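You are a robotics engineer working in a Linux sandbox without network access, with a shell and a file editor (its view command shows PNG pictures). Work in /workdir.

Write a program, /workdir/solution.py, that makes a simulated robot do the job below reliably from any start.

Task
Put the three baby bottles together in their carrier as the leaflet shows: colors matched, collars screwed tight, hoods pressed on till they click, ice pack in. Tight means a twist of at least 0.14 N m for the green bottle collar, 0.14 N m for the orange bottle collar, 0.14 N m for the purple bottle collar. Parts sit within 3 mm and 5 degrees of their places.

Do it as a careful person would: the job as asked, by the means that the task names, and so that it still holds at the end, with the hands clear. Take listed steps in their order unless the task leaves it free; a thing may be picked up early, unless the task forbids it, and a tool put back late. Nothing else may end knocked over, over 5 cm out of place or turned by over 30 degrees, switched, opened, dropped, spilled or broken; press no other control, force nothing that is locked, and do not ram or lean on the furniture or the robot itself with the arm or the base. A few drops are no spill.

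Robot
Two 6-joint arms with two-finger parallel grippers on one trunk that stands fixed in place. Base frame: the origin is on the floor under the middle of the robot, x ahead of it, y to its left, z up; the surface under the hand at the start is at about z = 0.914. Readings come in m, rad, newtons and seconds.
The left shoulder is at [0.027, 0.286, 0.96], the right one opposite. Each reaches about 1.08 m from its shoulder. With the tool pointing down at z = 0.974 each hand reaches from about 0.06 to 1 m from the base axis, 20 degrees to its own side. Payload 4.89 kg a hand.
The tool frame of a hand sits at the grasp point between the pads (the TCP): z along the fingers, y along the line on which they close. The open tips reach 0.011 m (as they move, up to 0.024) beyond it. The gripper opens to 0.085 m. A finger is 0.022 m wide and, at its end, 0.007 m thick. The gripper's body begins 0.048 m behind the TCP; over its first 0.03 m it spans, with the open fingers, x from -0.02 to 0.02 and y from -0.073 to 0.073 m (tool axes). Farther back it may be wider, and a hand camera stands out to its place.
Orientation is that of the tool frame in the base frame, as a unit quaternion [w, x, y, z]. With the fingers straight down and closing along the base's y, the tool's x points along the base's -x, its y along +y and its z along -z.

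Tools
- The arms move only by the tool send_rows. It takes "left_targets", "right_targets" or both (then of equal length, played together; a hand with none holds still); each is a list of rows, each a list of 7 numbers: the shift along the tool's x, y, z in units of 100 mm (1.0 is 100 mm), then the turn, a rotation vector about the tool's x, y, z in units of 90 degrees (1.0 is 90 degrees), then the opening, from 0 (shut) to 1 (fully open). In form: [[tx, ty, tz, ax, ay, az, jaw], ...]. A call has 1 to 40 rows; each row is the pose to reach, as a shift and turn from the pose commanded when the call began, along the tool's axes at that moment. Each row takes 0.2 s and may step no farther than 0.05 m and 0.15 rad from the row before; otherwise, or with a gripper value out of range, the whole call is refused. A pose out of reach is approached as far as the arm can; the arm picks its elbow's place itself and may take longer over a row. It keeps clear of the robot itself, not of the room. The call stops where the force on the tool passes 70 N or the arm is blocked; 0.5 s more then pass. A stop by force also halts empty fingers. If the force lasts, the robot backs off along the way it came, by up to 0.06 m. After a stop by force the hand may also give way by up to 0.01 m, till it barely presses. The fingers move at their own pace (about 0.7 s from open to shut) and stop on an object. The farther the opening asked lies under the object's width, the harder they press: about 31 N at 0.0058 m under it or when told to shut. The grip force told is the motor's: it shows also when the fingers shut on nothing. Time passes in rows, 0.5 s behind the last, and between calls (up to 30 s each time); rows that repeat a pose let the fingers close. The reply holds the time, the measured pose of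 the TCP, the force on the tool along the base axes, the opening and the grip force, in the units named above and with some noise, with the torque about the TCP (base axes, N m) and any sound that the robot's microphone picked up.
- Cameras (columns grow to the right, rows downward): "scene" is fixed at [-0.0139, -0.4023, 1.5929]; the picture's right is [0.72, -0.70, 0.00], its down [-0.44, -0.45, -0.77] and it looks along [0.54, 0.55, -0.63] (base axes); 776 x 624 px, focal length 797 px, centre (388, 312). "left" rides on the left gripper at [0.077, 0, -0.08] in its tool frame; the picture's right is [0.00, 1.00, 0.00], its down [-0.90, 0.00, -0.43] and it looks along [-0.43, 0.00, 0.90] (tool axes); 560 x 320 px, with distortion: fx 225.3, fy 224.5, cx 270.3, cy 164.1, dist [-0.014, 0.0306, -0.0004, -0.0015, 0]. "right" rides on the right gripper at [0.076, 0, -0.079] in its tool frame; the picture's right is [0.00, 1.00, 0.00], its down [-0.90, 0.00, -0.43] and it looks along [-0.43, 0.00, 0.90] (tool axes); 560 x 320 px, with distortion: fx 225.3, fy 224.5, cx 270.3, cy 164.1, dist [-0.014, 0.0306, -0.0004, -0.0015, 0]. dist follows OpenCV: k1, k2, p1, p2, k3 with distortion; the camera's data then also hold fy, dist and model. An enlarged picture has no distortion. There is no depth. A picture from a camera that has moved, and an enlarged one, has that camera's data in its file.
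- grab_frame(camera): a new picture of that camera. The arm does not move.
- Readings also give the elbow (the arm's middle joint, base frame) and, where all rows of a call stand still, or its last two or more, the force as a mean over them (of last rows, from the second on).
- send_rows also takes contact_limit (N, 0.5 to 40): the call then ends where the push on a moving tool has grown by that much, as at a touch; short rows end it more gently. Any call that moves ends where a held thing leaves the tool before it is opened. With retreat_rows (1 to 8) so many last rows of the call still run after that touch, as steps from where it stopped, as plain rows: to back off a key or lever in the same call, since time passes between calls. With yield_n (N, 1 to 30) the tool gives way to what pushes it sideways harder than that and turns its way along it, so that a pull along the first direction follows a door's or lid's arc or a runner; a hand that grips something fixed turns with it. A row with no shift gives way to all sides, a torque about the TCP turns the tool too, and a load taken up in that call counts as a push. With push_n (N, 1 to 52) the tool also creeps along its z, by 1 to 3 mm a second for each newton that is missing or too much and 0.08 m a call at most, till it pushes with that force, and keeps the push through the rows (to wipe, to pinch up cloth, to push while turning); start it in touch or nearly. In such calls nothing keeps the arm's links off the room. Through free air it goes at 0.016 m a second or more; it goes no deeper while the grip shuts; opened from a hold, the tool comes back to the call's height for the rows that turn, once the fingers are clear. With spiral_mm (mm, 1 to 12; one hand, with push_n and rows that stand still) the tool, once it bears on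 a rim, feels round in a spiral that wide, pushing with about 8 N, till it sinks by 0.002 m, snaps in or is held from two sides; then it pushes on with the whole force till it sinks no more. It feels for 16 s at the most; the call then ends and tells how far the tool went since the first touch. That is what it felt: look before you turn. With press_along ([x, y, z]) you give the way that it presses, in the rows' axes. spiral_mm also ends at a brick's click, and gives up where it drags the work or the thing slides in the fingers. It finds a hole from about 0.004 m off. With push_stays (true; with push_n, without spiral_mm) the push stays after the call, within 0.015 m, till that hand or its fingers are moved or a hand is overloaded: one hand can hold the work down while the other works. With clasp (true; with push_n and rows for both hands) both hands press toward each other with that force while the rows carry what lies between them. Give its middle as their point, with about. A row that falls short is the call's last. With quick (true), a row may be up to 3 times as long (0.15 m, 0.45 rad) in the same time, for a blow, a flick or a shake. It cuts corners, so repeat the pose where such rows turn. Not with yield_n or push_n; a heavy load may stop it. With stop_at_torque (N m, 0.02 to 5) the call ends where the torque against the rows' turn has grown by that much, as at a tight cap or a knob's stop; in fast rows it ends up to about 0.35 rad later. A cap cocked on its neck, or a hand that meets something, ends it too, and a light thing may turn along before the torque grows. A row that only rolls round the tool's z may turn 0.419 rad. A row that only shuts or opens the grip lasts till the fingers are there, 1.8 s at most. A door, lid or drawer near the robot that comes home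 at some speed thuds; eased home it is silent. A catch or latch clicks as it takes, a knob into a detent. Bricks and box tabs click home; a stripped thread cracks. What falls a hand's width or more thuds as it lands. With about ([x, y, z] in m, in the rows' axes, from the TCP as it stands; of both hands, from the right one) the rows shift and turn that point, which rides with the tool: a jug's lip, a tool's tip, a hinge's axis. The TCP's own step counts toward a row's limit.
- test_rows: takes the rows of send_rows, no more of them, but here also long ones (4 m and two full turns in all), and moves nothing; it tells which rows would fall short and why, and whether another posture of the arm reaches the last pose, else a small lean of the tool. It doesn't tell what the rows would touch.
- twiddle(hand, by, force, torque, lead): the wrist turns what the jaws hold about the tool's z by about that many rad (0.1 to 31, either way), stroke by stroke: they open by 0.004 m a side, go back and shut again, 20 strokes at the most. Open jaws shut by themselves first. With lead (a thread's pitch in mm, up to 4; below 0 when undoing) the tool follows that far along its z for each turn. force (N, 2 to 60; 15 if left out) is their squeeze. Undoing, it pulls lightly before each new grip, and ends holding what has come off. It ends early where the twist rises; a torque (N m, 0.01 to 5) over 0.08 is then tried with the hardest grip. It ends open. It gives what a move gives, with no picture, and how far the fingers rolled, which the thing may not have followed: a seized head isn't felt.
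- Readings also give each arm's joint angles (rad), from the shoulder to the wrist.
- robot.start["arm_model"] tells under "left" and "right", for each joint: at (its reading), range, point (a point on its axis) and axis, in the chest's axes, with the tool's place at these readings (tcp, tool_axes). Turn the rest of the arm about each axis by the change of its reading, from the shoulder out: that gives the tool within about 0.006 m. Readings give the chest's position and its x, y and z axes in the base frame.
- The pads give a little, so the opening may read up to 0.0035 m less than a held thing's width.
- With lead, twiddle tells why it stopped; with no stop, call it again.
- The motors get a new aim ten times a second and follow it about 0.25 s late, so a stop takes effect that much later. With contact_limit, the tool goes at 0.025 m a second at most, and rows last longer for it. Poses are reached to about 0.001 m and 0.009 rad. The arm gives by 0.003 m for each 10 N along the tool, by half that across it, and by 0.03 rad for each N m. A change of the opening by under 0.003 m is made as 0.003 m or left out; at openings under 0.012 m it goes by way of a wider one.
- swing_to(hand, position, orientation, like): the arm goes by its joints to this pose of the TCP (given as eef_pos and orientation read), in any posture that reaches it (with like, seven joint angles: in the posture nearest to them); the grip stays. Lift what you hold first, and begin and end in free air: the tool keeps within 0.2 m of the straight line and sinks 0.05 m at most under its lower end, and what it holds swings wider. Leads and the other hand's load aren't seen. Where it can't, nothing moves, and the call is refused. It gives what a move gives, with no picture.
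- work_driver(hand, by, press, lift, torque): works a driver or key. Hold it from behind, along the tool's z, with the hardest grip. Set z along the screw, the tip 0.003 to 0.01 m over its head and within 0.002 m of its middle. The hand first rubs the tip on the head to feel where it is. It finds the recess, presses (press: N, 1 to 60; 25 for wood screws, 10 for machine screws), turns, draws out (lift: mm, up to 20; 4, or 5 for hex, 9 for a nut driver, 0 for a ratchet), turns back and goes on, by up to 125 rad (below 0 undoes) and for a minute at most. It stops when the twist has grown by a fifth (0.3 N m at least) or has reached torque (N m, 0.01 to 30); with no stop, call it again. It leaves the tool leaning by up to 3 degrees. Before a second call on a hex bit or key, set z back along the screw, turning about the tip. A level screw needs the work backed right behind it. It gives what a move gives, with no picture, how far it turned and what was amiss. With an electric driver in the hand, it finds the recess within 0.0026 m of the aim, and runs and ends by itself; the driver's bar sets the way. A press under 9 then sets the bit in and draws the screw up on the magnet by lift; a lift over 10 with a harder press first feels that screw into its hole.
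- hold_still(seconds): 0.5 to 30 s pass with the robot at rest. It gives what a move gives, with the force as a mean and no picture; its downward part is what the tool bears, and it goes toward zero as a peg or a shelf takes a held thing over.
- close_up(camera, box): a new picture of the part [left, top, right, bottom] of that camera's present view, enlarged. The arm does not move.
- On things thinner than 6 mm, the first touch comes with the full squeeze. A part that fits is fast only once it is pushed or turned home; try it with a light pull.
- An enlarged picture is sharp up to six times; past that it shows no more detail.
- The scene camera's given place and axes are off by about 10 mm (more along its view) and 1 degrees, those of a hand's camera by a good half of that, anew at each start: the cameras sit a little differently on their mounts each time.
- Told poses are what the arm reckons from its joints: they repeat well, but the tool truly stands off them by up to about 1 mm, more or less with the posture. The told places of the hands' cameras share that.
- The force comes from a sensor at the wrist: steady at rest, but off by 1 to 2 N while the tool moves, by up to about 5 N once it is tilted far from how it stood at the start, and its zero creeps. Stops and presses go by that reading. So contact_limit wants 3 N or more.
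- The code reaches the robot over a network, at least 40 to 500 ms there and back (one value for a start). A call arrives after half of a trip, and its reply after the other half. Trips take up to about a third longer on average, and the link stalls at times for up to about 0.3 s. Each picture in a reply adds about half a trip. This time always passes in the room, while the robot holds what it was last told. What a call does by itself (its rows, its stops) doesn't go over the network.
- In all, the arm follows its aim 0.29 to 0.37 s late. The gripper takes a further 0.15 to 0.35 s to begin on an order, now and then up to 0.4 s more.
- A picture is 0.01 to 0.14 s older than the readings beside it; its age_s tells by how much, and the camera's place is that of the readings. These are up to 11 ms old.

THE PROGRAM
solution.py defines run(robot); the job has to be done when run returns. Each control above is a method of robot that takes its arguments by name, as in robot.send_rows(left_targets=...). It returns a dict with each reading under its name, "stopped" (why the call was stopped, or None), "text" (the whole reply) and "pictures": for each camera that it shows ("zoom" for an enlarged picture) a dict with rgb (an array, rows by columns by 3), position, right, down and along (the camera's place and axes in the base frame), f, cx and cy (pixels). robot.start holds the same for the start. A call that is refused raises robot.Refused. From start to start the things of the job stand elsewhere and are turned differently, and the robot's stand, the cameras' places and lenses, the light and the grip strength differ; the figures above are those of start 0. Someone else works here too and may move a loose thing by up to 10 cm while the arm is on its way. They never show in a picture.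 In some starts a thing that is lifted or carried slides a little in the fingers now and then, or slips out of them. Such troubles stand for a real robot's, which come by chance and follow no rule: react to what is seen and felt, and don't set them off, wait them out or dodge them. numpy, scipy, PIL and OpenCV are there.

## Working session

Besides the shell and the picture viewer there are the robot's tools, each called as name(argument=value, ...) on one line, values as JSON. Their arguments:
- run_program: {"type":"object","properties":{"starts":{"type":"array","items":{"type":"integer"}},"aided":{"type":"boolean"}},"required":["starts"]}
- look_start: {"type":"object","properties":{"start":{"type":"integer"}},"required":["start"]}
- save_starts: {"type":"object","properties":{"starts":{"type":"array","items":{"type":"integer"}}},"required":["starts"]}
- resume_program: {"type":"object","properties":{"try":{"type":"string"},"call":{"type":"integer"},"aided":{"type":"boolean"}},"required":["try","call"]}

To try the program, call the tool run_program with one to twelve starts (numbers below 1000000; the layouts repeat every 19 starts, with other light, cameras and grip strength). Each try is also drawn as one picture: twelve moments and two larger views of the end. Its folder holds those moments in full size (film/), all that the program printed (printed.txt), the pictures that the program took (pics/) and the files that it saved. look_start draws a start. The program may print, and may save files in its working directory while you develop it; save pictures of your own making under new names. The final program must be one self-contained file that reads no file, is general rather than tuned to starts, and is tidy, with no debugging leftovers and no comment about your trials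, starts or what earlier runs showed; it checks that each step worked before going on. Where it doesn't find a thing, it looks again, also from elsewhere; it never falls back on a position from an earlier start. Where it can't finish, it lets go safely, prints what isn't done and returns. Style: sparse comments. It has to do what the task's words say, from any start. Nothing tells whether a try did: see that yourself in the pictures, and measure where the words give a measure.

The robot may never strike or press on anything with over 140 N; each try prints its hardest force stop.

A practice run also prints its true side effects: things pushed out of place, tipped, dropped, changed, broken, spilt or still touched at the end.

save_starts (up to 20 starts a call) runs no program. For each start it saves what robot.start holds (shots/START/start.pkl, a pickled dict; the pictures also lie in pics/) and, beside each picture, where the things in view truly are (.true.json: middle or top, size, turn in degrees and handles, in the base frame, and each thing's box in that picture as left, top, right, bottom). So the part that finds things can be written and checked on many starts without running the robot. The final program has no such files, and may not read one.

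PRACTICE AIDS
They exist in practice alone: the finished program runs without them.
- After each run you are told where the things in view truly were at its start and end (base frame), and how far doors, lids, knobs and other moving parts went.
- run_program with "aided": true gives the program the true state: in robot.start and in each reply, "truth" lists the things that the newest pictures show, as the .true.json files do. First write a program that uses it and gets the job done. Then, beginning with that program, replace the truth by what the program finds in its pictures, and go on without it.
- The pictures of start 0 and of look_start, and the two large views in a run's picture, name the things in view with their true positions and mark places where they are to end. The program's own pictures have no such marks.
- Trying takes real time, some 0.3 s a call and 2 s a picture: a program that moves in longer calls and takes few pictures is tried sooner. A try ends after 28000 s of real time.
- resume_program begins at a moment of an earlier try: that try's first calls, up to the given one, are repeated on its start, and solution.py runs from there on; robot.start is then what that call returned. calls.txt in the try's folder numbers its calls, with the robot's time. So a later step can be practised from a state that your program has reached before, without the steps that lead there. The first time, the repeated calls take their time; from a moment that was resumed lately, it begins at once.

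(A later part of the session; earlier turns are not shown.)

```bash
cd /workdir && cat src/a_head.py src/c_arm.py
```

```text
"""Assemble three baby bottles in their carrier and put the ice pack in."""
import re
from contextlib import suppress
from dataclasses import dataclass
from functools import cache
from itertools import combinations, product

import cv2
import numpy as np
from scipy.optimize import least_squares
from scipy.spatial.transform import Rotation

TABLE = 0.914
UP = np.array([0.0, 0.0, 1.0])
COLOURS = ("green", "orange", "purple")


class Trouble(Exception):
    """A step did not work."""


class DeadEnd(Trouble):
    """A step cannot work as things stand."""


def turn(vector):
    return Rotation.from_rotvec(vector).as_matrix()


def turn_between(first, second):
    """The rotation vector, in the outer axes, that takes one frame to another."""
    return Rotation.from_matrix(second @ first.T).as_rotvec()


def norm(vector):
    return np.linalg.norm(vector, axis=-1)


def unit(vector):
    return vector / np.maximum(norm(vector), 1e-9)[..., None]


def wrap(angle, period=2 * np.pi):
    return (angle + period / 2) % period - period / 2


def at_height(point, z):
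    return np.array([point[0], point[1], z])


def down(yaw=0.0, pitch=0.0, roll=0.0):
    """Tool pointing down; pitch swings the fingers away from the camera's side."""
    return turn(yaw * UP) @ np.diag([-1.0, 1.0, -1.0]) @ turn([roll, -pitch, 0.0])


def level(yaw, dip):
    """Tool pointing along yaw with its camera on top."""
    return down(yaw + np.pi, dip - np.pi / 2)


class Chain:
    """Kinematics of one arm."""

    USED = [0, 1, 3, 4, 5, 6]

    def __init__(self, start, side):
        model = start["arm_model"][side]
        axes, origin = np.array(start["chest axes"]), np.array(start["chest position"])
        self.home = np.array(model["at"])[self.USED]
        self.limits = np.array(model["range"])[self.USED]
        self.points = np.array(model["point"])[self.USED] @ axes + origin
        self.axes = unit(np.array(model["axis"])[self.USED] @ axes)
        self.tcp = np.array(model["tcp"]) @ axes + origin
        self.tool = Rotation.from_matrix((np.array(model["tool_axes"]) @ axes).T).as_matrix()

    def forward(self, joints):
        rot, shift, points, axes = np.eye(3), np.zeros(3), [], []
        for point, axis, step in zip(self.points, self.axes, turn(self.axes * (joints - self.home)[:, None])):
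            points.append(rot @ point + shift)
            axes.append(rot @ axis)
            rot = rot @ step
            shift = points[-1] - rot @ point
        return rot @ self.tcp + shift, rot @ self.tool, np.array(points), np.array(axes)

    def solve(self, pos, rot, joints=None):
        """Joint angles for a pose, well inside their ranges, or None."""
        joints = np.array(self.home if joints is None else joints, float)
        for _ in range(30):
            at, facing, points, axes = self.forward(joints)
            error = np.r_[pos - at, 0.3 * turn_between(facing, rot)]
            if np.abs(error).max() < 3e-4:
                joints[5] = wrap(joints[5])
                inside = np.all((joints > self.limits[:, 0] + 0.05) & (joints < self.limits[:, 1] - 0.05))
                return joints if inside and joints[2] > 0.25 else None
            jacobian = np.c_[np.cross(axes, at - points), 0.3 * axes].T
            step = jacobian.T @ np.linalg.solve(jacobian @ jacobian.T + 1e-5 * np.eye(6), error)
            joints += step * min(1, 0.5 / np.abs(step).max())
        return None


class Rig:
    """The robot and its latest readings."""

    def __init__(self, robot):
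        self.robot = robot
        self.now = robot.start
        self.clicked = False

    def call(self, name, **arguments):
        try:
            reply = getattr(self.robot, name)(**arguments)
        except self.robot.Refused as refusal:
            raise Trouble(f"{name} was refused: {refusal}")
        if "left_eef_pos" in reply:
            self.now = reply
            self.clicked |= bool(re.search("heard:.*(snap|click)", reply["text"]))
        return reply


class Arm:
    def __init__(self, rig, side):
        self.rig, self.side = rig, side
        self.sign = 1 if side == "left" else -1
        self.chain = Chain(rig.robot.start, side)
        self.opening = 0.085
        self.camera = np.zeros(6), np.zeros(3)
        self.part = self.caught = self.held = None

    def read(self, name):
        return np.array(self.rig.now[f"{self.side}_{name}"], float)

    @property
    def pos(self):
        return self.read("eef_pos")

    @property
    def rot(self):
        return Rotation.from_quat(np.roll(self.read("orientation"), -1)).as_matrix()

    @property
    def gap(self):
        return float(self.read("finger_gap"))

    @property
    def joints(self):
        return self.read("joint angles")[Chain.USED]

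    @property
    def load(self):
        """The held body where it is now."""
        return self.held.carried(self.pos, self.rot)

    def view(self, picture):
        view = View(picture, self.pos, self.rot, self.gap).adjust(*self.camera)
        view.covers = [] if self.held is None else self.load.hulls()
        return view

    def look(self):
        return self.view(self.rig.call("grab_frame", camera=self.side)["pictures"][self.side])

    def rows(self, steps, control="send_rows", **options):
        """Play steps of (shift in m, turn in rad), given in the tool's axes."""
        jaw = min(1.0, self.opening / 0.085)
        rows = [[*np.divide(step[:3], 0.1), *np.divide(step[3:], np.pi / 2), jaw] for step in steps]
        return self.rig.call(control, **{self.side + "_targets": np.array(rows).tolist()}, **options)

    def step_to(self, pos, rot):
        return np.r_[(pos - self.pos) @ self.rot, turn_between(self.rot, rot) @ self.rot]

    def go(self, pos=None, rot=None, step=0.04, rest=0, **options):
        """Move straight to a pose; True if nothing stopped the move."""
        pos = self.pos if pos is None else pos
        rot = self.rot if rot is None else rot
        for _ in range(4):
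            whole = self.step_to(pos, rot)
            count = int(np.ceil(max(1, norm(whole[:3]) / step, norm(whole[3:]) / 0.14)))
            shares = np.minimum(np.arange(1, count + rest + 1) / count, 1)[:40]
            if self.rows(np.outer(shares, whole), **options)["stopped"]:
                return False
            if shares[-1] == 1:
                break
        return True

    def settle(self, pos, rot):
        for _ in range(3):
            self.go(pos, rot, step=0.025, rest=1)
            if norm(self.pos - pos) < 0.0005 and norm(turn_between(self.rot, rot)) < 0.005:
                break

    def feel(self, pos, rot=None, limit=5):
        """Move gently to a pose; True if something was touched on the way."""
        return not self.go(pos, rot, step=0.004, contact_limit=limit)

    def grip(self, opening):
        self.opening = opening
        self.rows(np.zeros((2, 6)))

    def roll(self, angle, rate=0.4, **options):
        count = int(np.ceil(abs(angle) / rate))
        return self.rows([[0, 0, 0, 0, 0, angle * (i + 1) / count] for i in range(count)], **options)

    def swing(self, pos, rot, joints):
        quaternion = np.roll(Rotation.from_matrix(rot).as_quat(), 1)
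        for _ in range(5):
            with suppress(Trouble):
                self.rig.call("swing_to", hand=self.side, position=pos.tolist(), orientation=quaternion.tolist(),
                              like=np.insert(joints, 2, 0).tolist())
            if norm(self.pos - pos) < 0.02 and norm(turn_between(self.rot, rot)) < 0.2:
                return
        raise Trouble("the arm did not get round")

    def reaches(self, pos, rot):
        joints = self.chain.solve(pos, rot)
        return joints is not None and np.sin(joints[4]) > 0.3

    def clears_body(self, pos, rot):
        """Whether the hand can come down to a pose without the arm folding into the robot."""
        steps = [self.step_to(pos + lift * UP, rot) for lift in (0.16, 0.08, -0.01)]
        return "robot's body" not in self.rows(steps, "test_rows")["text"]

    def links(self, pos, rot):
        """Points round the lower side of the forearm and the wrist, whose housings jut out past the joints."""
        joints = self.chain.forward(self.chain.solve(pos, rot))[2][2:5]
        joints = np.vstack([joints, pos - 0.242 * rot[:, 2], pos - 0.2 * rot[:, 2]])
        jut = 0.05 * unit(np.diff(joints, axis=0))
        spine = np.linspace(joints[:-1] - jut, joints[1:] + jut, 12)
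        skin = 0.062 * unit(np.array([way for way in product((-1, 0, 1), (-1, 0, 1), (-1, 0)) if any(way)]))
        return (spine.reshape(-1, 1, 3) + skin).reshape(-1, 3)

    def outward(self, pos, rot):
        """How much the fingers point away from the shoulder."""
        return rot[:, 2] @ unit(at_height(pos - self.chain.points[0], 0))

    def lean(self, pos, rot):
        """The orientation, leaned outward as far as it takes to reach a distant pos."""
        away = at_height(pos - self.chain.points[0], 0)
        leans = (turn(angle * np.cross(unit(away), UP)) @ rot for angle in np.arange(0, 0.5, 0.05))
        return next((lean for lean in leans if norm(away) < 0.55 or self.reaches(pos, lean)), rot)

    def move(self, pos, rot, step=0.04, rest=0):
        start = self.pos, self.rot
        if not self.go(pos, self.lean(pos, rot), step, rest):
            raise Trouble(self.rig.now["stopped"])
        if norm(self.pos - pos) > 0.02:
            self.go(*start, step)
            raise Trouble("the hand fell short")

    def rise(self, height):
        if self.pos[2] < height - 0.005:
            self.move(at_height(self.pos, height), self.rot, step=0.025)

    def travel(self, pos, rot, height):
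        """Rise to a height, cross over, turning the way that the joints allow, and come down to pos."""
        if norm(self.pos - pos) < 0.002 and norm(turn_between(self.rot, rot)) < 0.02:
            return
        height = max(height, pos[2])
        self.rise(height)
        start, over = self.pos, at_height(pos, height)
        first, last = self.joints, self.chain.solve(over, self.lean(over, rot))
        if last is not None and np.abs(last - first).max() > 1.8:
            for share in (0.25, 0.5, 0.75):
                self.move(start + share * (over - start), self.chain.forward(first + share * (last - first))[1])
        self.move(over, rot, rest=int(height == pos[2]))
        if height > pos[2]:
            self.move(pos, rot, step=0.025, rest=1)

    def park(self):
        spot = np.array([0.3, 0.55 if self.side == "left" else -0.38, 1.25])
        self.travel(spot, down(), spot[2])
```

```bash
cd /workdir && cat src/e_job.py
```

```text
CLEAR = 1.125  # an empty hand passes over everything at this height
SQUEEZE, RELEASE = 0.006, 0.018
TWIST = 0.19
SWING_SPOT = np.array([0.42, 0.3, 1.25])
WAITING = np.array([0.45, -0.14, 1.15]), down(0.6)
ZONES = {"left": np.array([0.49, 0.38, 0]), "right": np.array([0.49, -0.06, 0])}
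# Place, yaw, pitch and roll of the views that are taken round a spot.
SURVEY = (((0, 0, 1.24), 0, 0, 0), ((0.02, 0.03, 1.2), 1.4, 0, 0), ((-0.04, -0.09, 1.18), 0.2, 0, -0.35),
          ((0.02, -0.02, 1.21), -1.4, 0, 0), ((-0.04, 0.06, 1.19), -0.2, -0.15, 0.35))


def yaw_of(rot):
    return np.arctan2(-rot[0, 1], rot[1, 1])


class Job:
    def __init__(self, robot):
        self.rig = Rig(robot)
        self.left, self.right = Arm(self.rig, "left"), Arm(self.rig, "right")
        self.world = World()
        self.undone = {}

    def use(self, arm):
        (self.right if arm is self.left else self.left).park()
        return arm

    def arm_for(self, point):
        return self.use(self.left if point[1] > 0.18 else self.right)

    def arms_for(self, part, point):
        """Both arms; first one that reaches straight over the part's place, else the one on the point's side."""
        over = at_height(self.world.seat(part).pos, 1.11)
        arms = (self.left, self.right) if point[1] > 0.18 else (self.right, self.left)
        return sorted(arms, key=lambda arm: not arm.reaches(over, self.facing()))

    def facing(self, yaw=0.0):
        """Pointing down, with the camera over the carrier's labels."""
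        return down(yaw_of(self.world.carrier.body.rot) + np.pi / 2 + yaw)

    # Looking

    def look_round(self, arm, spot):
        views = []
        spot = at_height(np.clip(spot, [0.42, -0.52, 0], [0.62, 0.5, 0]), 0)
        for place, *angles in SURVEY:
            arm.travel(spot + place, down(*angles), place[2])
            views.append(arm.look())
        return views

    def survey(self):
        pictures = self.rig.robot.start["pictures"]
        first = {arm: arm.view(pictures[arm.side]) for arm in (self.right, self.left)}
        views = []
        for arm, view in first.items():
            own = [view] + self.look_round(self.use(arm), ZONES[arm.side])
            arm.camera = calibrate(own, ZONES[arm.side] + [0.03, -0.04 * (arm is self.left), 0])
            views += [view.adjust(*arm.camera) for view in own]
        world = self.world
        for part in [world.carrier] + world.parts[::-1]:
            world.identify(part, views)
        world.note_rack()
        world.note_leaflet(views)
        if world.carrier.lost:
            self.seek(world.carrier)

    def seek(self, part, arm=None):
        """Look round where a part was last, then all over the worktop."""
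        part.lost = True
        spots = [np.array([0.5, y, 0]) for y in (0.18, 0.42, -0.06, -0.28, -0.5)]
        if part.body is not None:
            spots = [part.body.middle] + sorted(spots, key=lambda spot: norm(spot - part.body.pos))
        for spot in spots:
            if arm is None or arm.sign * spot[1] > -0.2:
                if self.world.identify(part, self.look_round(arm or self.arm_for(spot), spot), tipped=True):
                    return
        raise DeadEnd(f"the {part} was not found")

    def follow(self, part, arm):
        """Measure a loose part anew; how far it is from where it was thought to be, or None if it is gone."""
        if arm.rot[2, 2] > -0.92:  # the camera would look too flatly along the worktop
            return 0.0
        view = arm.look()
        body = part.showing(part.body)
        near = fit(body, [view], 0.1 * part.freedom(body), body.middle, reaches=(4, 3, 2))
        seen = fit(body, [view], part.freedom(body), body.middle)
        if advantage(seen, near, view) < 0.25:
            seen = near
        if seen.score > 0.65 * part.spec.trust and worktop_share(seen, [view]) < 0.6:
            part.body = part.tidied(seen)
            return norm(seen.middle - body.middle) + 0.03 * norm(turn_between(body.rot, seen.rot))
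        glare = part.colour == "pale" and worktop_share(body, [view]) < 0.2
        return 0.0 if glare else None

    def follow_carrier(self, arm, view):
        """Measure the carrier anew; False if it was not where it had been."""
        carrier, before = self.world.carrier, self.world.carrier.body
        seen = fit(before, [view], sliding(0.01, 0.1), covers=self.world.covers())
        if seen.score < carrier.spec.trust:
            self.seek(carrier, arm)
            return False
        carrier.body = seen
        return norm(seen.pos - before.pos) < 0.008

    def locate(self, part, view):
        """Where the axis of a placed part is."""
        return fit(self.world.seat(part), [view], sliding(0.001 if part.kind == "bottle" else 0.002), reaches=(4, 3, 2)).pos

    def target(self, part, view, guide="bottle"):
        """Where a part belongs; what goes on a bottle follows that bottle or its collar."""
        seat = self.world.seat(part)
        if part.kind not in ("bottle", "ice pack"):
            seat.pos = at_height(self.locate(self.world.part(guide, part.well), view), seat.pos[2])
        return seat

    def measure_hold(self, arm, view, wary):
        """Find out how the part sits in the fingers; when wary, less evidence will do to show that it has slid."""
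        self.check_hold(arm)
        across, closing, along = arm.rot.T
        pads, view.covers = arm.pos + 0.012 * along, []
        shifts = np.c_[[0.002 * closing, 0.001 * UP, 0.002 * across], np.zeros((3, 3))]
        freedom = np.vstack([shifts * [[1], [1], [0.15]], np.r_[0, 0, 0, 0.05 * closing]])
        best = before = arm.caught.carried(arm.pos, arm.rot)
        steady = fit(before, [view], freedom[:2], reaches=(4, 3, 2))
        lead = 0.2 if wary else 0.45
        for drop, swing in product(np.arange(0, 0.026, 0.005), (0, -0.15, 0.15, -0.3, 0.3)):
            guess = steady.moved(np.r_[-drop * UP, swing * closing], pads)
            slid = fit(guess, [view], freedom[:3 + bool(swing)], pads, reaches=(4, 2))
            gain = advantage(slid, steady, view) - 0.35 * bool(swing)
            if gain > lead and (swing or before.pos[2] - slid.pos[2] > arm.part.spec.slack + 0.0015):
                best, lead = slid, gain
        seen = fit(best, [view], shifts[::2], reaches=(4, 3, 2))
        arm.caught, arm.held = best.within(arm.pos, arm.rot), seen.within(arm.pos, arm.rot)
        view.covers = seen.hulls()

    # Handling

    def check_hold(self, arm):
        if arm.read("grasp_force") < 3 or arm.gap < arm.opening + 0.0015:
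            raise Trouble(f"the {arm.part} is not in the hand")

    def choose(self, arm, options, but, crowded=False):
        """The cheapest of some (cost, pos, rot, opening, ...) that the arm reaches with room for the hand."""
        crowding = self.world.crowding(but)
        best, least = None, 40
        for cost, pos, rot, opening, *rest in sorted(options, key=lambda option: option[0]):
            if cost >= least:
                break
            cost += 0 if crowded else crowding(pos + hand_points(opening) @ rot.T)
            if cost < least and arm.reaches(pos, rot) and arm.reaches(pos + 0.012 * UP, rot):
                cost += 5 * crowding(arm.links(pos, rot))
                if cost < least and arm.clears_body(pos, rot):
                    best, least = (pos, rot, opening, *rest), cost
        return best

    def plan_grip(self, arm, part):
        own, choices = np.concatenate(part.body.hulls()), []
        for cost, pos, rot, width in part.grips():
            local = (own - pos) @ rot
            if not np.any((local[:, 2] < -0.046) & (np.abs(local[:, 0]) < 0.03)):
                for extra, opening in ((0, max(part.spec.opening, width + 0.015)), (2.5, width + 0.008)):
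                    choices.append((cost + extra + 0.4 * abs(yaw_of(rot)), pos, rot, min(opening, 0.085), width))
        return self.choose(arm, choices, [part] + self.world.beneath(part, part.body))

    def take(self, part):
        """Grip a part, looking at it from above and again between the fingers."""
        for attempt in range(5):
            if part.lost:
                self.seek(part)
            plans = ((arm, self.plan_grip(arm, part)) for arm in self.arms_for(part, part.body.pos))
            arm, grip = next((plan for plan in plans if plan[1]), (None, None))
            if arm is None:
                raise DeadEnd(f"there is no room to grip the {part}")
            pos, rot, opening, width = grip
            hold = part.body.within(pos, rot)
            self.use(arm).opening = opening
            arm.travel(pos + 0.07 * UP, rot, CLEAR)
            shift = self.follow(part, arm)
            part.lost = shift is None
            if part.lost or shift > 0.012:
                continue
            pos, rot = hold.frame_for(part.body)
            arm.settle(pos + 0.04 * UP, arm.lean(pos + 0.04 * UP, rot))
            touched = arm.feel(pos, rot) and arm.pos[2] > pos[2] + 0.002
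            shift = self.follow(part, arm)
            part.lost = touched or (shift is None and attempt < 2)  # later on, the grip has to tell
            if part.lost or (shift or 0) > 0.004:
                continue
            arm.grip(width - SQUEEZE)
            part.lost = part.handled = True
            if arm.read("grasp_force") > 3 and abs(arm.gap - width) < 0.0035:
                hold.pos = hold.pos + (part.body.within(arm.pos, arm.rot).middle - hold.middle) * [1, 0, 1]
                arm.part, arm.caught, arm.held = part, hold, hold
                return arm
            arm.grip(opening)
        raise DeadEnd(f"the {part} could not be gripped")

    def carry_height(self, arm):
        """A height at which the held part passes over everything, even if it is turned upright."""
        tallest = max([1.03] + [hull[:, 2].max() for hull in self.world.covers()])
        offsets = arm.pos - np.concatenate(arm.load.hulls())
        return max(CLEAR, tallest + 0.03 + (offsets[:, 2] if arm.load.tilt < 0.2 else norm(offsets)).max())

    def lower(self, arm, pos, rot, limit=5):
        """Lower the held part till it bears; how far above pos that was."""
        if not arm.reaches(arm.pos, rot):
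            arm.feel(pos + 0.012 * UP, arm.lean(pos + 0.012 * UP, rot))
        arm.feel(pos - 0.014 * UP, rot, limit)
        self.check_hold(arm)
        return arm.pos[2] - pos[2]

    def release(self, arm):
        if arm.held is not None:
            arm.part.body = arm.load
        arm.part = arm.held = None
        arm.grip(arm.opening + RELEASE)

    def set_down(self, arm):
        """Put the held part down as nearly upright as the grip allows, or else back where it was."""
        part = arm.part
        spots = self.world.free_spots((arm.load.middle + self.world.seat(part).middle) / 2, [part])[:8]
        opening = arm.opening + RELEASE
        options = [(12, *arm.held.frame_for(part.body), opening, part.body)]
        for cost, top in part.stances(arm.held.rot[1]):
            stance = Rotation.align_vectors([UP], [top])[0].as_matrix()
            for rest, (rank, spot) in product(resting(part.shape, [heading @ stance for heading in headings(12)]), enumerate(spots)):
                body = Body(part.shape, rest.pos + at_height(spot - rest.middle, 0), rest.rot)
                pos, rot = arm.held.frame_for(body)
                if rot[2, 2] < -0.2:
                    effort = 0.1 * rank + 0.4 * abs(yaw_of(rot)) * (rot[2, 2] < -0.9) - arm.outward(pos, rot)
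                    options.append((cost + effort, pos, rot, opening, body))
        choice = self.choose(arm, options, [part])
        if choice is None:
            raise Trouble(f"there is no room to put the {part} down")
        pos, rot, _, body = choice
        arm.travel(pos + 0.07 * UP, rot, self.carry_height(arm) + 0.04)
        self.measure_hold(arm, arm.look(), wary=True)
        pos, rot = arm.held.frame_for(body)
        arm.move(pos + 0.025 * UP, rot, step=0.02)
        self.lower(arm, pos, rot)
        self.release(arm)
        arm.move(arm.pos + 0.07 * UP, rot, step=0.015, rest=1)

    def plan_seat(self, arm, seat):
        part = arm.part
        options = []
        for heading in headings(2 if part.kind == "ice pack" else 24):
            body = Body(seat.shape, seat.pos, seat.rot @ heading)
            pos, rot = arm.held.frame_for(body)
            cost = 0.5 * abs(wrap(yaw_of(rot) - yaw_of(self.facing()))) + 0.02 * norm(turn_between(arm.rot, rot))
            options.append((cost - 1.5 * arm.outward(pos, rot), pos, rot, arm.opening + RELEASE, body))
        choice = self.choose(arm, options, [part] + self.world.beneath(part, seat), crowded=part.kind == "ice pack")
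        if choice is None:
            raise Trouble(f"the hand cannot bring the {part} to its place")
        return choice[3].within(seat.pos, seat.rot)

    def insert(self, arm):
        """Bring the held part over its place, line it up by eye and lower it in."""
        part, spec = arm.part, arm.part.spec
        seat = self.world.seat(part)
        guide = "collar" if part.kind == "hood" else "bottle"
        way = self.plan_seat(arm, seat)
        lifts = [self.carry_height(arm) - arm.held.frame_for(way.carried(seat.pos, seat.rot))[0][2], spec.entry + 0.01 - spec.seat]
        for attempt in range(4):
            for lift in lifts:
                pos, rot = arm.held.frame_for(way.carried(seat.pos, seat.rot))
                far = norm((pos - arm.pos)[:2]) > 0.02
                arm.travel(pos + lift * UP, rot, self.carry_height(arm) if far else 0)
                view = arm.look()
                self.measure_hold(arm, view, wary=attempt > 0)
                steady = self.follow_carrier(arm, view)
                seat = self.target(part, view, guide) if steady else self.world.seat(part)
            if not steady:
                continue
            pos, rot = arm.held.frame_for(way.carried(seat.pos, seat.rot))
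            over = pos + (spec.entry + 0.004 - spec.seat) * UP
            arm.settle(over, arm.lean(over, rot))
            self.rig.clicked = False
            short = self.lower(arm, pos, rot)
            if short > spec.slack:
                short = self.lower(arm, pos, rot, limit=9)
            if short > spec.slack and rot[2, 2] < -0.95:
                arm.rows(np.zeros((3, 6)), push_n=8, spiral_mm=4)
                short = self.lower(arm, at_height(arm.pos, pos[2]), arm.rot)
            if -0.012 < short < spec.slack + 0.0025:
                self.release(arm)
                return
            arm.rise(over[2] + 0.006)
        raise Trouble(f"the {part} did not go into its place")

    def confirm(self, arm, part):
        """Draw back and see that the part has stayed in its place."""
        spot, facing = (arm.pos, arm.rot) if part.kind == "ice pack" else (self.world.seat(part).pos, self.facing())
        height = 1.115 if arm.rot[2, 2] < -0.95 else 1.14
        arm.travel(at_height(spot, height), facing, height)
        view = arm.look()
        self.follow_carrier(arm, view)
        part.placed = self.seated(part, self.target(part, view), view)
        if not part.placed:
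            raise Trouble(f"the {part} did not stay in its place")

    def seated(self, part, seat, view):
        if part.kind == "nipple":  # it is hard to see on the bottle, but it hides the vent
            return sample(view.map("teal"), view.project(seat.at(np.outer([0.001, 0.011], UP)))).max() < 0.5
        if part.kind == "ice pack":  # caught on the rim, it would stick out of this outline
            outline = Polygon(view, seat.at(block("", (-61, 61), (-16, 16), (31, 75))[1])).samples()[0]
            if sample(view.map("blue") * view.map("open"), view.project(outline)).mean() > 0.04:
                return False
        seen = fit(part.showing(seat), [view], sliding(0.003), reaches=(5, 3, 2))
        return seen.score > 0.6 * part.spec.trust and norm(seen.pos - seat.pos) < 0.0035

    def install(self, part):
        """Bring a part to its place, starting over if it gets away."""
        part.lost, part.placed = part.lost or part.placed, False
        for _ in range(7):
            try:
                if part.lost:
                    self.seek(part)
                    part.placed = self.world.in_place(part)
                    if part.placed:
                        return
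                arm = self.take(part)
                arm.rise(self.carry_height(arm))
                arm.rows(np.zeros((1, 6)))
                self.measure_hold(arm, arm.look(), wary=part.body.tilt > 0.2)
                if -arm.held.rot[2, 2] > (0.5 if part.kind == "vent" else 0.9):
                    self.insert(arm)
                    self.confirm(arm, part)
                    return
                self.set_down(arm)
            except DeadEnd:
                raise
            except Trouble as trouble:
                print(f"{part}: {trouble}")
            finally:
                self.let_go()
        raise Trouble("it could not be put in its place")

    def let_go(self):
        """Put down whatever is still held, and note where a fallen part was last."""
        for arm in (self.left, self.right):
            if arm.held is not None:
                try:
                    self.rig.call("hold_still", seconds=1.5)
                    self.check_hold(arm)
                    self.set_down(arm)
                except Trouble:
                    self.release(arm)

    # Collars and hoods

    def run_down(self, collar):
        """Spin a collar down its thread till it bears."""
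        arm = self.use(self.arms_for(collar, collar.body.pos)[0])
        grip = at_height(self.over_bottle(arm, collar), 1.046)
        arm.move(grip, self.facing(), step=0.02)
        turned = 0.0
        for _ in range(7):
            arm.roll(arm.sign * arm.joints[5] - 2.5)
            arm.settle(grip, down(yaw_of(arm.rot)))
            arm.grip(collar.spec.width - SQUEEZE)
            gripped, before = abs(arm.gap - collar.spec.width) < 0.003, arm.joints[5]
            bears = gripped and arm.roll(5, rate=0.15, push_n=9, stop_at_torque=0.07)["stopped"]
            turned += abs(arm.joints[5] - before)
            arm.grip(0.058)
            arm.go(grip)
            if turned > (9 if bears else 17) or not gripped:
                break
        arm.roll(arm.sign * arm.joints[5])
        arm.rise(1.11)
        if not gripped:
            raise Trouble("it is not on its bottle")
        collar.sunk = 0.005

    def over_bottle(self, arm, part):
        """Hover over a part's bottle and return where its axis is."""
        arm.opening = 0.06
        for _ in range(3):
            arm.travel(at_height(self.world.seat(part).pos, 1.11), self.facing(), 1.11)
            view = arm.look()
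            if self.follow_carrier(arm, view):
                return self.target(part, view).pos
        raise Trouble("the carrier keeps moving")

    def hold_bottle(self, well):
        """Take a bottle in the left hand, from the front, so that it cannot spin."""
        arm, bottle = self.left, self.world.part("bottle", well)
        options = []
        for skew in (0, 0.1, -0.1):
            rot = level(yaw_of(self.facing(skew)), 0.1)
            low = at_height(self.world.seat(bottle).pos, 0.98) - 0.008 * rot[:, 2]
            lower = arm.chain.solve(low, rot, [0.4, 0, 2.2, 0.6, -2, 0])
            upper = None if lower is None else arm.chain.solve(low + 0.16 * UP, rot, lower)
            if upper is not None:
                options.append((min(abs(np.sin(lower[4])), abs(np.sin(upper[4])), 0.6) - 0.3 * abs(skew), low, rot, upper))
        if not options:
            raise Trouble("its bottle cannot be held")
        _, low, rot, joints = max(options, key=lambda option: option[0])
        arm.opening = 0.064
        if arm.joints[4] > 0:
            self.use(arm).travel(SWING_SPOT, down(), SWING_SPOT[2])
            arm.swing(low + 0.21 * UP, rot, joints)
        if not arm.go(low + 0.16 * UP, rot) or arm.feel(low, rot, limit=8):
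            raise Trouble("the hand did not get round its bottle")
        arm.grip(0)
        if abs(arm.gap - bottle.spec.width) > 0.004:
            raise Trouble("its bottle was not caught")

    def leave_bottle(self):
        if self.left.pos[2] < 1.13:
            self.left.grip(0.064)
            self.left.go(at_height(self.left.pos, 1.14), step=0.02)

    def stand_down(self):
        arm = self.left
        if arm.joints[4] < 0:
            self.leave_bottle()
            arm.go(at_height(arm.pos, 1.19))
            arm.swing(SWING_SPOT, down(), arm.chain.home)

    def tighten(self, collar):
        for again in range(3):
            try:
                if again:
                    self.stand_down()
                    self.over_bottle(self.use(self.right), collar)
                self.right.travel(*WAITING, 1.15)
                self.hold_bottle(collar.well)
                self.twist(self.right, collar)
                return
            except DeadEnd:
                raise
            except Trouble as trouble:
                print(f"{collar}: {trouble}")
            finally:
                self.right.grip(0.06)
                self.right.travel(*WAITING, 1.15)
                self.leave_bottle()
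        raise Trouble("it did not come tight")

    def twist(self, arm, collar):
        """Turn a collar in small steps till the wrist feels the twist that is wanted."""
        arm.opening = 0.06
        arm.travel(at_height(self.world.seat(collar).pos, 1.11), self.facing(1.3), 1.11)
        axis = at_height(self.locate(collar, arm.look()), 1.031)
        ways = (self.facing(1.3) @ turn([0, -pitch, 0]) for pitch in np.arange(0, 0.31, 0.05))
        rot = next((way for way in ways if arm.reaches(axis - 0.012 * way[:, 2], way)), None)
        if rot is None:
            raise Trouble("it is out of reach")
        pos = axis - 0.012 * rot[:, 2]
        arm.move(pos + 0.025 * UP, rot, step=0.02)
        if arm.feel(pos, rot) and arm.pos[2] > pos[2] + 0.004:
            raise Trouble("the hand did not get round it")
        for _ in range(9):
            idle = np.mean([arm.rows(np.zeros((2, 6)))["right_wrist_torque"][2] for _ in range(2)])
            arm.grip(0)
            if abs(arm.gap - collar.spec.width) > 0.004:
                raise Trouble("it was not caught")
            twists = [0.0]
            while wrap(yaw_of(rot) - yaw_of(arm.rot)) < 0.8 and len(twists) < 30:
                step = np.interp(max(twists), (0.04, 0.08, 0.15), (0.1, 0.04, 0.02)) if len(twists) > 2 else 0.02
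                arm.go(rot=turn(-step * UP) @ arm.rot)
                twists.append(arm.read("wrist_torque")[2] - idle)
                if np.mean(twists[-2:]) > TWIST or twists[-1] > TWIST + 0.03:
                    return
            arm.grip(0.06)
            arm.settle(pos, rot)
        raise DeadEnd("it keeps turning")

    def press(self, hood):
        """Push a hood down with the shut fingers till it clicks."""
        arm = self.use(self.arms_for(hood, hood.body.pos)[0])
        facing = self.facing()
        top = at_height(self.world.seat(hood).pos, 1.099)
        arm.travel(top + 0.02 * UP, facing, top[2] + 0.02)
        arm.grip(0)
        arm.feel(top, facing, limit=4)
        for force in (20, 35, 50):
            arm.rows(np.zeros((8, 6)), push_n=force)
            if self.rig.clicked:
                break
        arm.rise(CLEAR)
        if not self.rig.clicked:
            raise Trouble("it did not click")

    # The whole job

    def stage(self, kind, *steps):
        """Do some steps on each part of a kind; one that fails gets a second turn after the others."""
        broken = {part.well for part in self.undone}
        waiting = [part for part in self.world.parts if part.kind == kind and part.well not in broken]
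        for part in waiting + waiting:
            if part in waiting:
                try:
                    for step in steps:
                        step(part)
                    waiting.remove(part)
                    self.undone.pop(part, None)
                except Trouble as trouble:
                    self.undone[part] = trouble

    def assemble(self):
        self.survey()
        for kind in ("bottle", "vent", "nipple"):
            self.stage(kind, self.install)
        self.stage("collar", self.install, self.run_down)
        self.stage("collar", self.tighten)
        self.stand_down()
        self.stage("hood", self.install, self.press)
        self.stage("ice pack", self.install)

    def finish(self):
        self.let_go()
        self.stand_down()
        self.left.park()
        self.right.park()


def run(robot):
    job = Job(robot)
    for work in (job.assemble, job.finish):
        try:
            work()
        except Trouble as trouble:
            print(f"Stopped: {trouble}")
    for part in job.world.parts:
        if part in job.undone or not part.placed:
            print(f"Not done: {part} ({job.undone.get(part, 'not reached')})")
```

```bash
cd /workdir && cat src/d_world.py
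```

```text
@dataclass(frozen=True)
class Kind:
    width: float  # between the pads
    opening: float  # to pass round it
    tips: tuple  # heights over its foot where the fingertips may end
    entry: float  # height of its foot before it meets anything in the carrier
    seat: float  # height of its foot once it is set in place
    slack: float  # how far above that it may seem to come to rest
    trust: float  # the least score at which it counts as seen
    tilts: tuple  # degrees at which it can lie


KINDS = {
    "bottle": Kind(0.051, 0.075, (0.055, 0.02), 0.950, 0.920, 0.008, 0.18, (90, 180)),
    "vent": Kind(0.0148, 0.046, (0.0885,), 1.030, 0.945, 0.003, 0.45, (81,)),
    "nipple": Kind(0.0245, 0.050, (0.004,), 1.044, 1.032, 0.003, 0.36, (109,)),
    "collar": Kind(0.044, 0.062, (0.001, -0.005), 1.073, 1.025, 0.003, 0.45, (90, 180)),
    "hood": Kind(0.043, 0.062, (0.003, -0.004), 1.073, 1.0364, 0.0015, 0.45, (90, 112, 180)),
    "ice pack": Kind(0.0195, 0.038, (0.055,), 1.035, 0.919, 0.008, 0.4, (90,)),
    "carrier": Kind(0, 0, (), 0, TABLE, 0, 0.33, ()),
}
CARRIER_TOP = 0.950
RACK_FLOOR = 0.928
CELL = 0.002
MARGINS = ((0, 9.0), (2, 2.0), (4, 0.8), (7, 0.3))  # in cells, with the cost of coming closer


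@dataclass(eq=False)
class Part:
    kind: str
    colour: str
    well: str = ""
    body: Body = None
    lost: bool = True
    handled: bool = False
    placed: bool = False
    sunk: float = 0.0

    def __post_init__(self):
        self.spec = KINDS[self.kind]
        self.shape = shape_of(self.kind, self.colour)

    def __str__(self):
        return f"{self.well} {self.kind}".strip()

    def showing(self, body):
        """The body without what a rack or a bottle hides of it."""
        hidden = self.kind == "vent" and body.tilt < 0.4
        return Body(self.shape[2 * hidden:], body.pos, body.rot)

    def rests(self, tipped):
        if self.kind == "carrier":
            return resting(self.shape, headings(18))
        if self.kind == "ice pack":
            ways = [np.eye(3)] + [turn([np.pi / 2, 0, 0]), turn([0, np.pi / 2, 0])] * tipped
            return resting(self.shape, [heading @ way for way in ways for heading in headings(10, np.pi)])
        bodies = resting(self.shape, [np.eye(3)], RACK_FLOOR if self.kind == "vent" else TABLE)
        ways = [heading @ turn([0, np.radians(tilt), 0]) for tilt in self.spec.tilts * tipped
                for heading in headings(1 if tilt == 180 else 16)]
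        return [self.showing(body) for body in bodies + resting(self.shape, ways)]

    def freedom(self, body):
        turns = self.kind in ("carrier", "ice pack") or 0.2 < body.tilt < 3
        return sliding(0.02, 0.3 * turns)

    def tidied(self, body):
        """The whole body, with a level y axis if it is round."""
        axis = body.rot[:, 2]
        if self.kind in ("carrier", "ice pack"):
            return Body(self.shape, body.pos, body.rot, body.score)
        rot = turn(np.arctan2(axis[1], axis[0]) * UP) @ turn([0, body.tilt, 0])
        return Body(self.shape, body.pos, rot, body.score)

    def grips(self):
        """Ways to hold it: cost, tool pose and width."""
        body, width = self.body, self.spec.width
        if self.kind == "ice pack":
            yield from self.pack_grips()
            return
        pitches = np.radians([0, -10, 10, -20] if body.tilt < 0.1 else np.arange(-170, 21, 5))
        sides = np.arange(24) * np.pi / 12 if abs(np.sin(body.tilt)) < 0.5 else (0, np.pi)
        for side, pitch, tips, bite in product(sides, pitches, self.spec.tips, (0.014, 0.008, 0.004)):
            rot = body.rot @ down(side, pitch)
            if rot[2, 2] < -0.7 and (pitch or bite == 0.008):
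                point = body.at(UP * (tips + bite * abs(np.cos(pitch)) + 0.011 * abs(np.sin(pitch))))
                cost = 3 * abs(pitch) - 30 * bite + (tips != self.spec.tips[0])
                yield cost, point - (fingertip(width) - bite) * rot[:, 2], rot, width
        if body.tilt > 1 and self.kind != "vent":
            yield from self.pinches()

    def pinches(self):
        """Holds that only serve to lift it out of a tight spot."""
        points = np.concatenate(self.body.hulls())
        tips = max(points[:, 2].min() + 0.003, points[:, 2].max() - 0.036)
        for heading in headings(24):
            low, high = (points @ heading).min(0), (points @ heading).max(0)
            width = high[1] - low[1]
            if width < 0.075:
                yield 10, at_height(heading @ (low + high) / 2, tips + fingertip(width)), heading @ down(), width

    def pack_grips(self):
        """Standing, it is held near one end, so that the hand passes between two hoods."""
        body, width = self.body, self.spec.width
        flat = abs(body.rot[2, 1]) > 0.7
        if body.tilt < 0.3:
            for rot in (body.rot @ down(), body.rot @ down(np.pi)):
                yield 0, body.middle + 0.039 * rot[:, 0] - (0.0175 + fingertip(width)) * rot[:, 2], rot, width
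            return
        width = 0.0745 if flat else width
        for side, pitch, out, bite in product((1, -1), (0.25, 0.35, 0.45, 0.55), (0.02, 0.035), (0.006, 0.003, 0)):
            across = side * body.rot[:, 2 if flat else 1]
            rot = down(np.arctan2(across[1], across[0]) - np.pi / 2, pitch)
            ahead = unit(at_height(rot[:, 2], 0))
            point = body.middle - out * ahead if flat else body.middle + out * UP - 0.015 * ahead
            top_down = ahead @ body.rot[:, 2] > 0.5
            yield 1 - pitch - 30 * bite + 4 * top_down, point - (fingertip(width) - bite) * rot[:, 2], rot, width

    def stances(self, closing):
        """Directions in its own frame that may point up when it is put down, each with a cost."""
        if self.kind == "ice pack":
            ways = (0, UP), (6, np.eye(3)[0]), (6, -np.eye(3)[0])
            return [(cost, top) for cost, top in ways if abs(top @ closing) < 0.5]
        lying = [(8, self.body.rot[2])] * bool(self.body.tilt > 1)
        if self.kind == "vent":
            return lying
        slants = (0, 0.1) if self.kind == "bottle" else (0, 0.15, 0.3)
        tilts = [(3 * slant, slant) for slant in slants] + [(6, np.radians(self.spec.tilts[0]))]
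        return [(cost, turn(sign * tilt * closing) @ UP) for cost, tilt in tilts for sign in (1, -1)] + lying


def cells(points):
    return ((points[..., :2] - WORK_AREA[0]) / CELL).astype(np.int32)


def disc(radius):
    return cv2.getStructuringElement(cv2.MORPH_ELLIPSE, (2 * radius + 1,) * 2)


@cache
def hand_points(opening):
    """Points all over the hand while it opens from a hold."""
    body = np.concatenate([circle(0.038, z)[::2] for z in (-0.078, -0.3)]) * [1, 1.13, 1]
    camera = np.array(list(product((0.03, 0.098), (-0.022, 0.022), (-0.065, -0.105))))
    hulls = finger_hulls(opening) + finger_hulls(opening - 0.008) + [body, camera]
    pairs = np.array([pair for hull in hulls for pair in combinations(hull, 2)])
    return np.linspace(pairs[:, 0], pairs[:, 1], 9).reshape(-1, 3)


class World:
    """What is known of the things on the worktop."""

    def __init__(self):
        self.carrier = Part("carrier", "orange")
        self.parts = [Part(kind, {"vent": "teal", "nipple": "pale"}.get(kind, well), well)
                      for kind in ("bottle", "vent", "nipple", "collar", "hood") for well in COLOURS]
        self.parts.append(Part("ice pack", "blue"))
        self.plane = grid(*WORK_AREA, CELL, TABLE)
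        self.rack = []
        self.leaflet = np.zeros(self.plane.shape[:2], np.float32)

    def part(self, kind, well):
        return next(part for part in self.parts if (part.kind, part.well) == (kind, well))

    def seat(self, part):
        carrier = self.carrier.body
        spot = [0.078 * (COLOURS.index(part.well) - 1), -0.016] if part.well else [0, 0.0465]
        return Body(part.shape, at_height(carrier.at(np.r_[spot, 0]), part.spec.seat - part.sunk), carrier.rot)

    def bodies(self, but=()):
        return [(part, self.seat(part) if part.placed else part.body) for part in [self.carrier] + self.parts
                if part not in but and (part.placed or not part.lost)]

    def covers(self):
        return [hull for part in self.parts if part.placed for hull in self.seat(part).hulls()]

    def beneath(self, part, body):
        """The carrier and the placed parts under a body, if that is over the part's place."""
        if part is self.carrier or self.carrier.lost or norm((self.seat(part).middle - body.middle)[:2]) > 0.025:
            return []
        return [self.carrier] + [other for other in self.parts if other.placed and other.well == part.well]

    def in_place(self, part):
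        seat = self.seat(part)
        off = part.body.middle - seat.middle
        return norm(off[:2]) < 0.004 and abs(off[2]) < 0.006 and part.body.tilt < 0.12

    def clashes(self, part, body):
        """Whether a body would stand where another thing does."""
        others = self.bodies(but=[part] + self.beneath(part, body))
        hulls = [hull for _, other in others for hull in other.hulls()] + ([] if part.kind == "vent" else self.rack)
        heights = np.maximum(self.heights(hulls), self.leaflet)
        return sample(heights, cells(body.middle)) > np.concatenate(body.hulls())[:, 2].min() + 0.008

    def askew(self, part, views):
        """Bodies that sit crooked or high on a part's place."""
        seat = part.showing(self.seat(part))
        twists = [np.r_[lift * UP, heading @ [0, 0.15, 0]] for lift, heading in product((0.005, 0.015, 0.03), headings(4))]
        freedom = loose(0.003, 0.1, 0.1 * (part.kind == "ice pack"))
        return [examine(seat.moved(twist, seat.middle), views, freedom) for twist in twists]

    def identify(self, part, views, tipped=False):
        """Look for a part in some views; True if it was found."""
        rests = part.rests(tipped)
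        if tipped and part is not self.carrier:
            rests += [Body(rest.shape, rest.pos + (CARRIER_TOP - TABLE) * UP, rest.rot) for rest in rests]
        bodies = search(rests, part.colour, views, part.freedom, 40 if tipped else 14)
        if part.body and self.beneath(part, part.body):
            bodies += self.askew(part, views)
        doubt = 0 if part.handled else 0.06  # per radian of tilt
        for body in sorted(bodies, key=lambda body: doubt * body.tilt - body.score):
            if body.score > part.spec.trust and (part is self.carrier or not self.clashes(part, body)):
                if part.handled and part.kind == "ice pack" and not self.beneath(part, body):
                    body = right_way_up(body, views, lettering, 0)
                if part.handled and part.kind == "collar" and np.sin(body.tilt) < 0.2:
                    body = right_way_up(body, views, hole, 0.15)
                part.body, part.lost = part.tidied(body), False
                return True
        return False

    def note_rack(self):
        feet = [part.body.pos for part in self.parts if part.kind == "vent" and not part.lost and part.body.tilt < 0.4]
        if len(feet) > 1:
            first, last = max(combinations(feet, 2), key=lambda pair: norm(pair[0] - pair[1]))
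            heading = turn(np.arctan2(*(last - first)[1::-1]) * UP)
            self.rack = Body([block("pale", (-90, 90), (-27, 27), (0, 100))], at_height((first + last) / 2, TABLE), heading).hulls()

    def note_leaflet(self, views):
        """The largest patch of the worktop that is hidden in all views lies under the leaning leaflet."""
        seen = [view.sees(self.plane) for view in views]
        bare = [mask & (sample(view.map("worktop"), view.project(self.plane)) > 0.5) for view, mask in zip(views, seen)]
        known = (cv2.dilate(self.relief(), disc(14)) > 0) | (self.plane[..., 1] < -0.42)
        hidden = cv2.morphologyEx((np.any(seen, 0) & ~np.any(bare, 0) & ~known).astype(np.uint8), cv2.MORPH_OPEN, disc(3))
        count, labels, stats, _ = cv2.connectedComponentsWithStats(cv2.morphologyEx(hidden, cv2.MORPH_CLOSE, disc(5)))
        if count > 1:
            patch = self.plane[labels == 1 + np.argmax(stats[1:, cv2.CC_STAT_AREA])]
            cv2.fillConvexPoly(self.leaflet, cv2.convexHull(cells(patch)), 1.0)
            self.leaflet *= TABLE + np.minimum(0.02 + 1.8 * CELL * np.cumsum(self.leaflet, 1), 0.24)

    def heights(self, hulls):
        heights = np.zeros_like(self.leaflet)
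        for hull in sorted(hulls, key=lambda hull: hull[:, 2].max()):
            cv2.fillConvexPoly(heights, cv2.convexHull(cells(hull)), float(hull[:, 2].max()))
        return heights

    def relief(self, but=()):
        """How high things stand over each cell of the worktop."""
        hulls = [hull for _, body in self.bodies(but) for hull in body.hulls()]
        return np.maximum(self.heights(hulls + self.rack), self.leaflet)

    def crowding(self, but):
        """A function that rates how close some points come to the things around; the lowest may brush them."""
        relief = self.relief(but)
        reliefs = [(cv2.dilate(relief, disc(margin)), cost) for margin, cost in MARGINS]

        def cost_of(points):
            column, row = np.clip(cells(points), 0, np.array(relief.shape[::-1]) - 1).T
            lowest = points[:, 2].min()
            if lowest < TABLE + 0.0003 or np.any(relief[row, column] > np.maximum(points[:, 2], lowest + 0.035)):
                return np.inf
            return next((cost for heights, cost in reliefs if np.any(heights[row, column] > points[:, 2])), 0.0)
        return cost_of

    def free_spots(self, near, but):
        """Roomy places on the worktop, the handiest first."""
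        room = cv2.distanceTransform((self.relief(but) == 0).astype(np.uint8), cv2.DIST_L2, 5)[::15, ::15] * CELL
        spots = self.plane[::15, ::15]
        cost = norm(spots - near) - 6 * np.minimum(room, 0.085)
        roomy = (room > 0.045) & np.all(np.abs(spots - [0.52, 0.1, TABLE]) < [0.135, 0.41, 1], -1)
        return spots[roomy][np.argsort(cost[roomy])]
```

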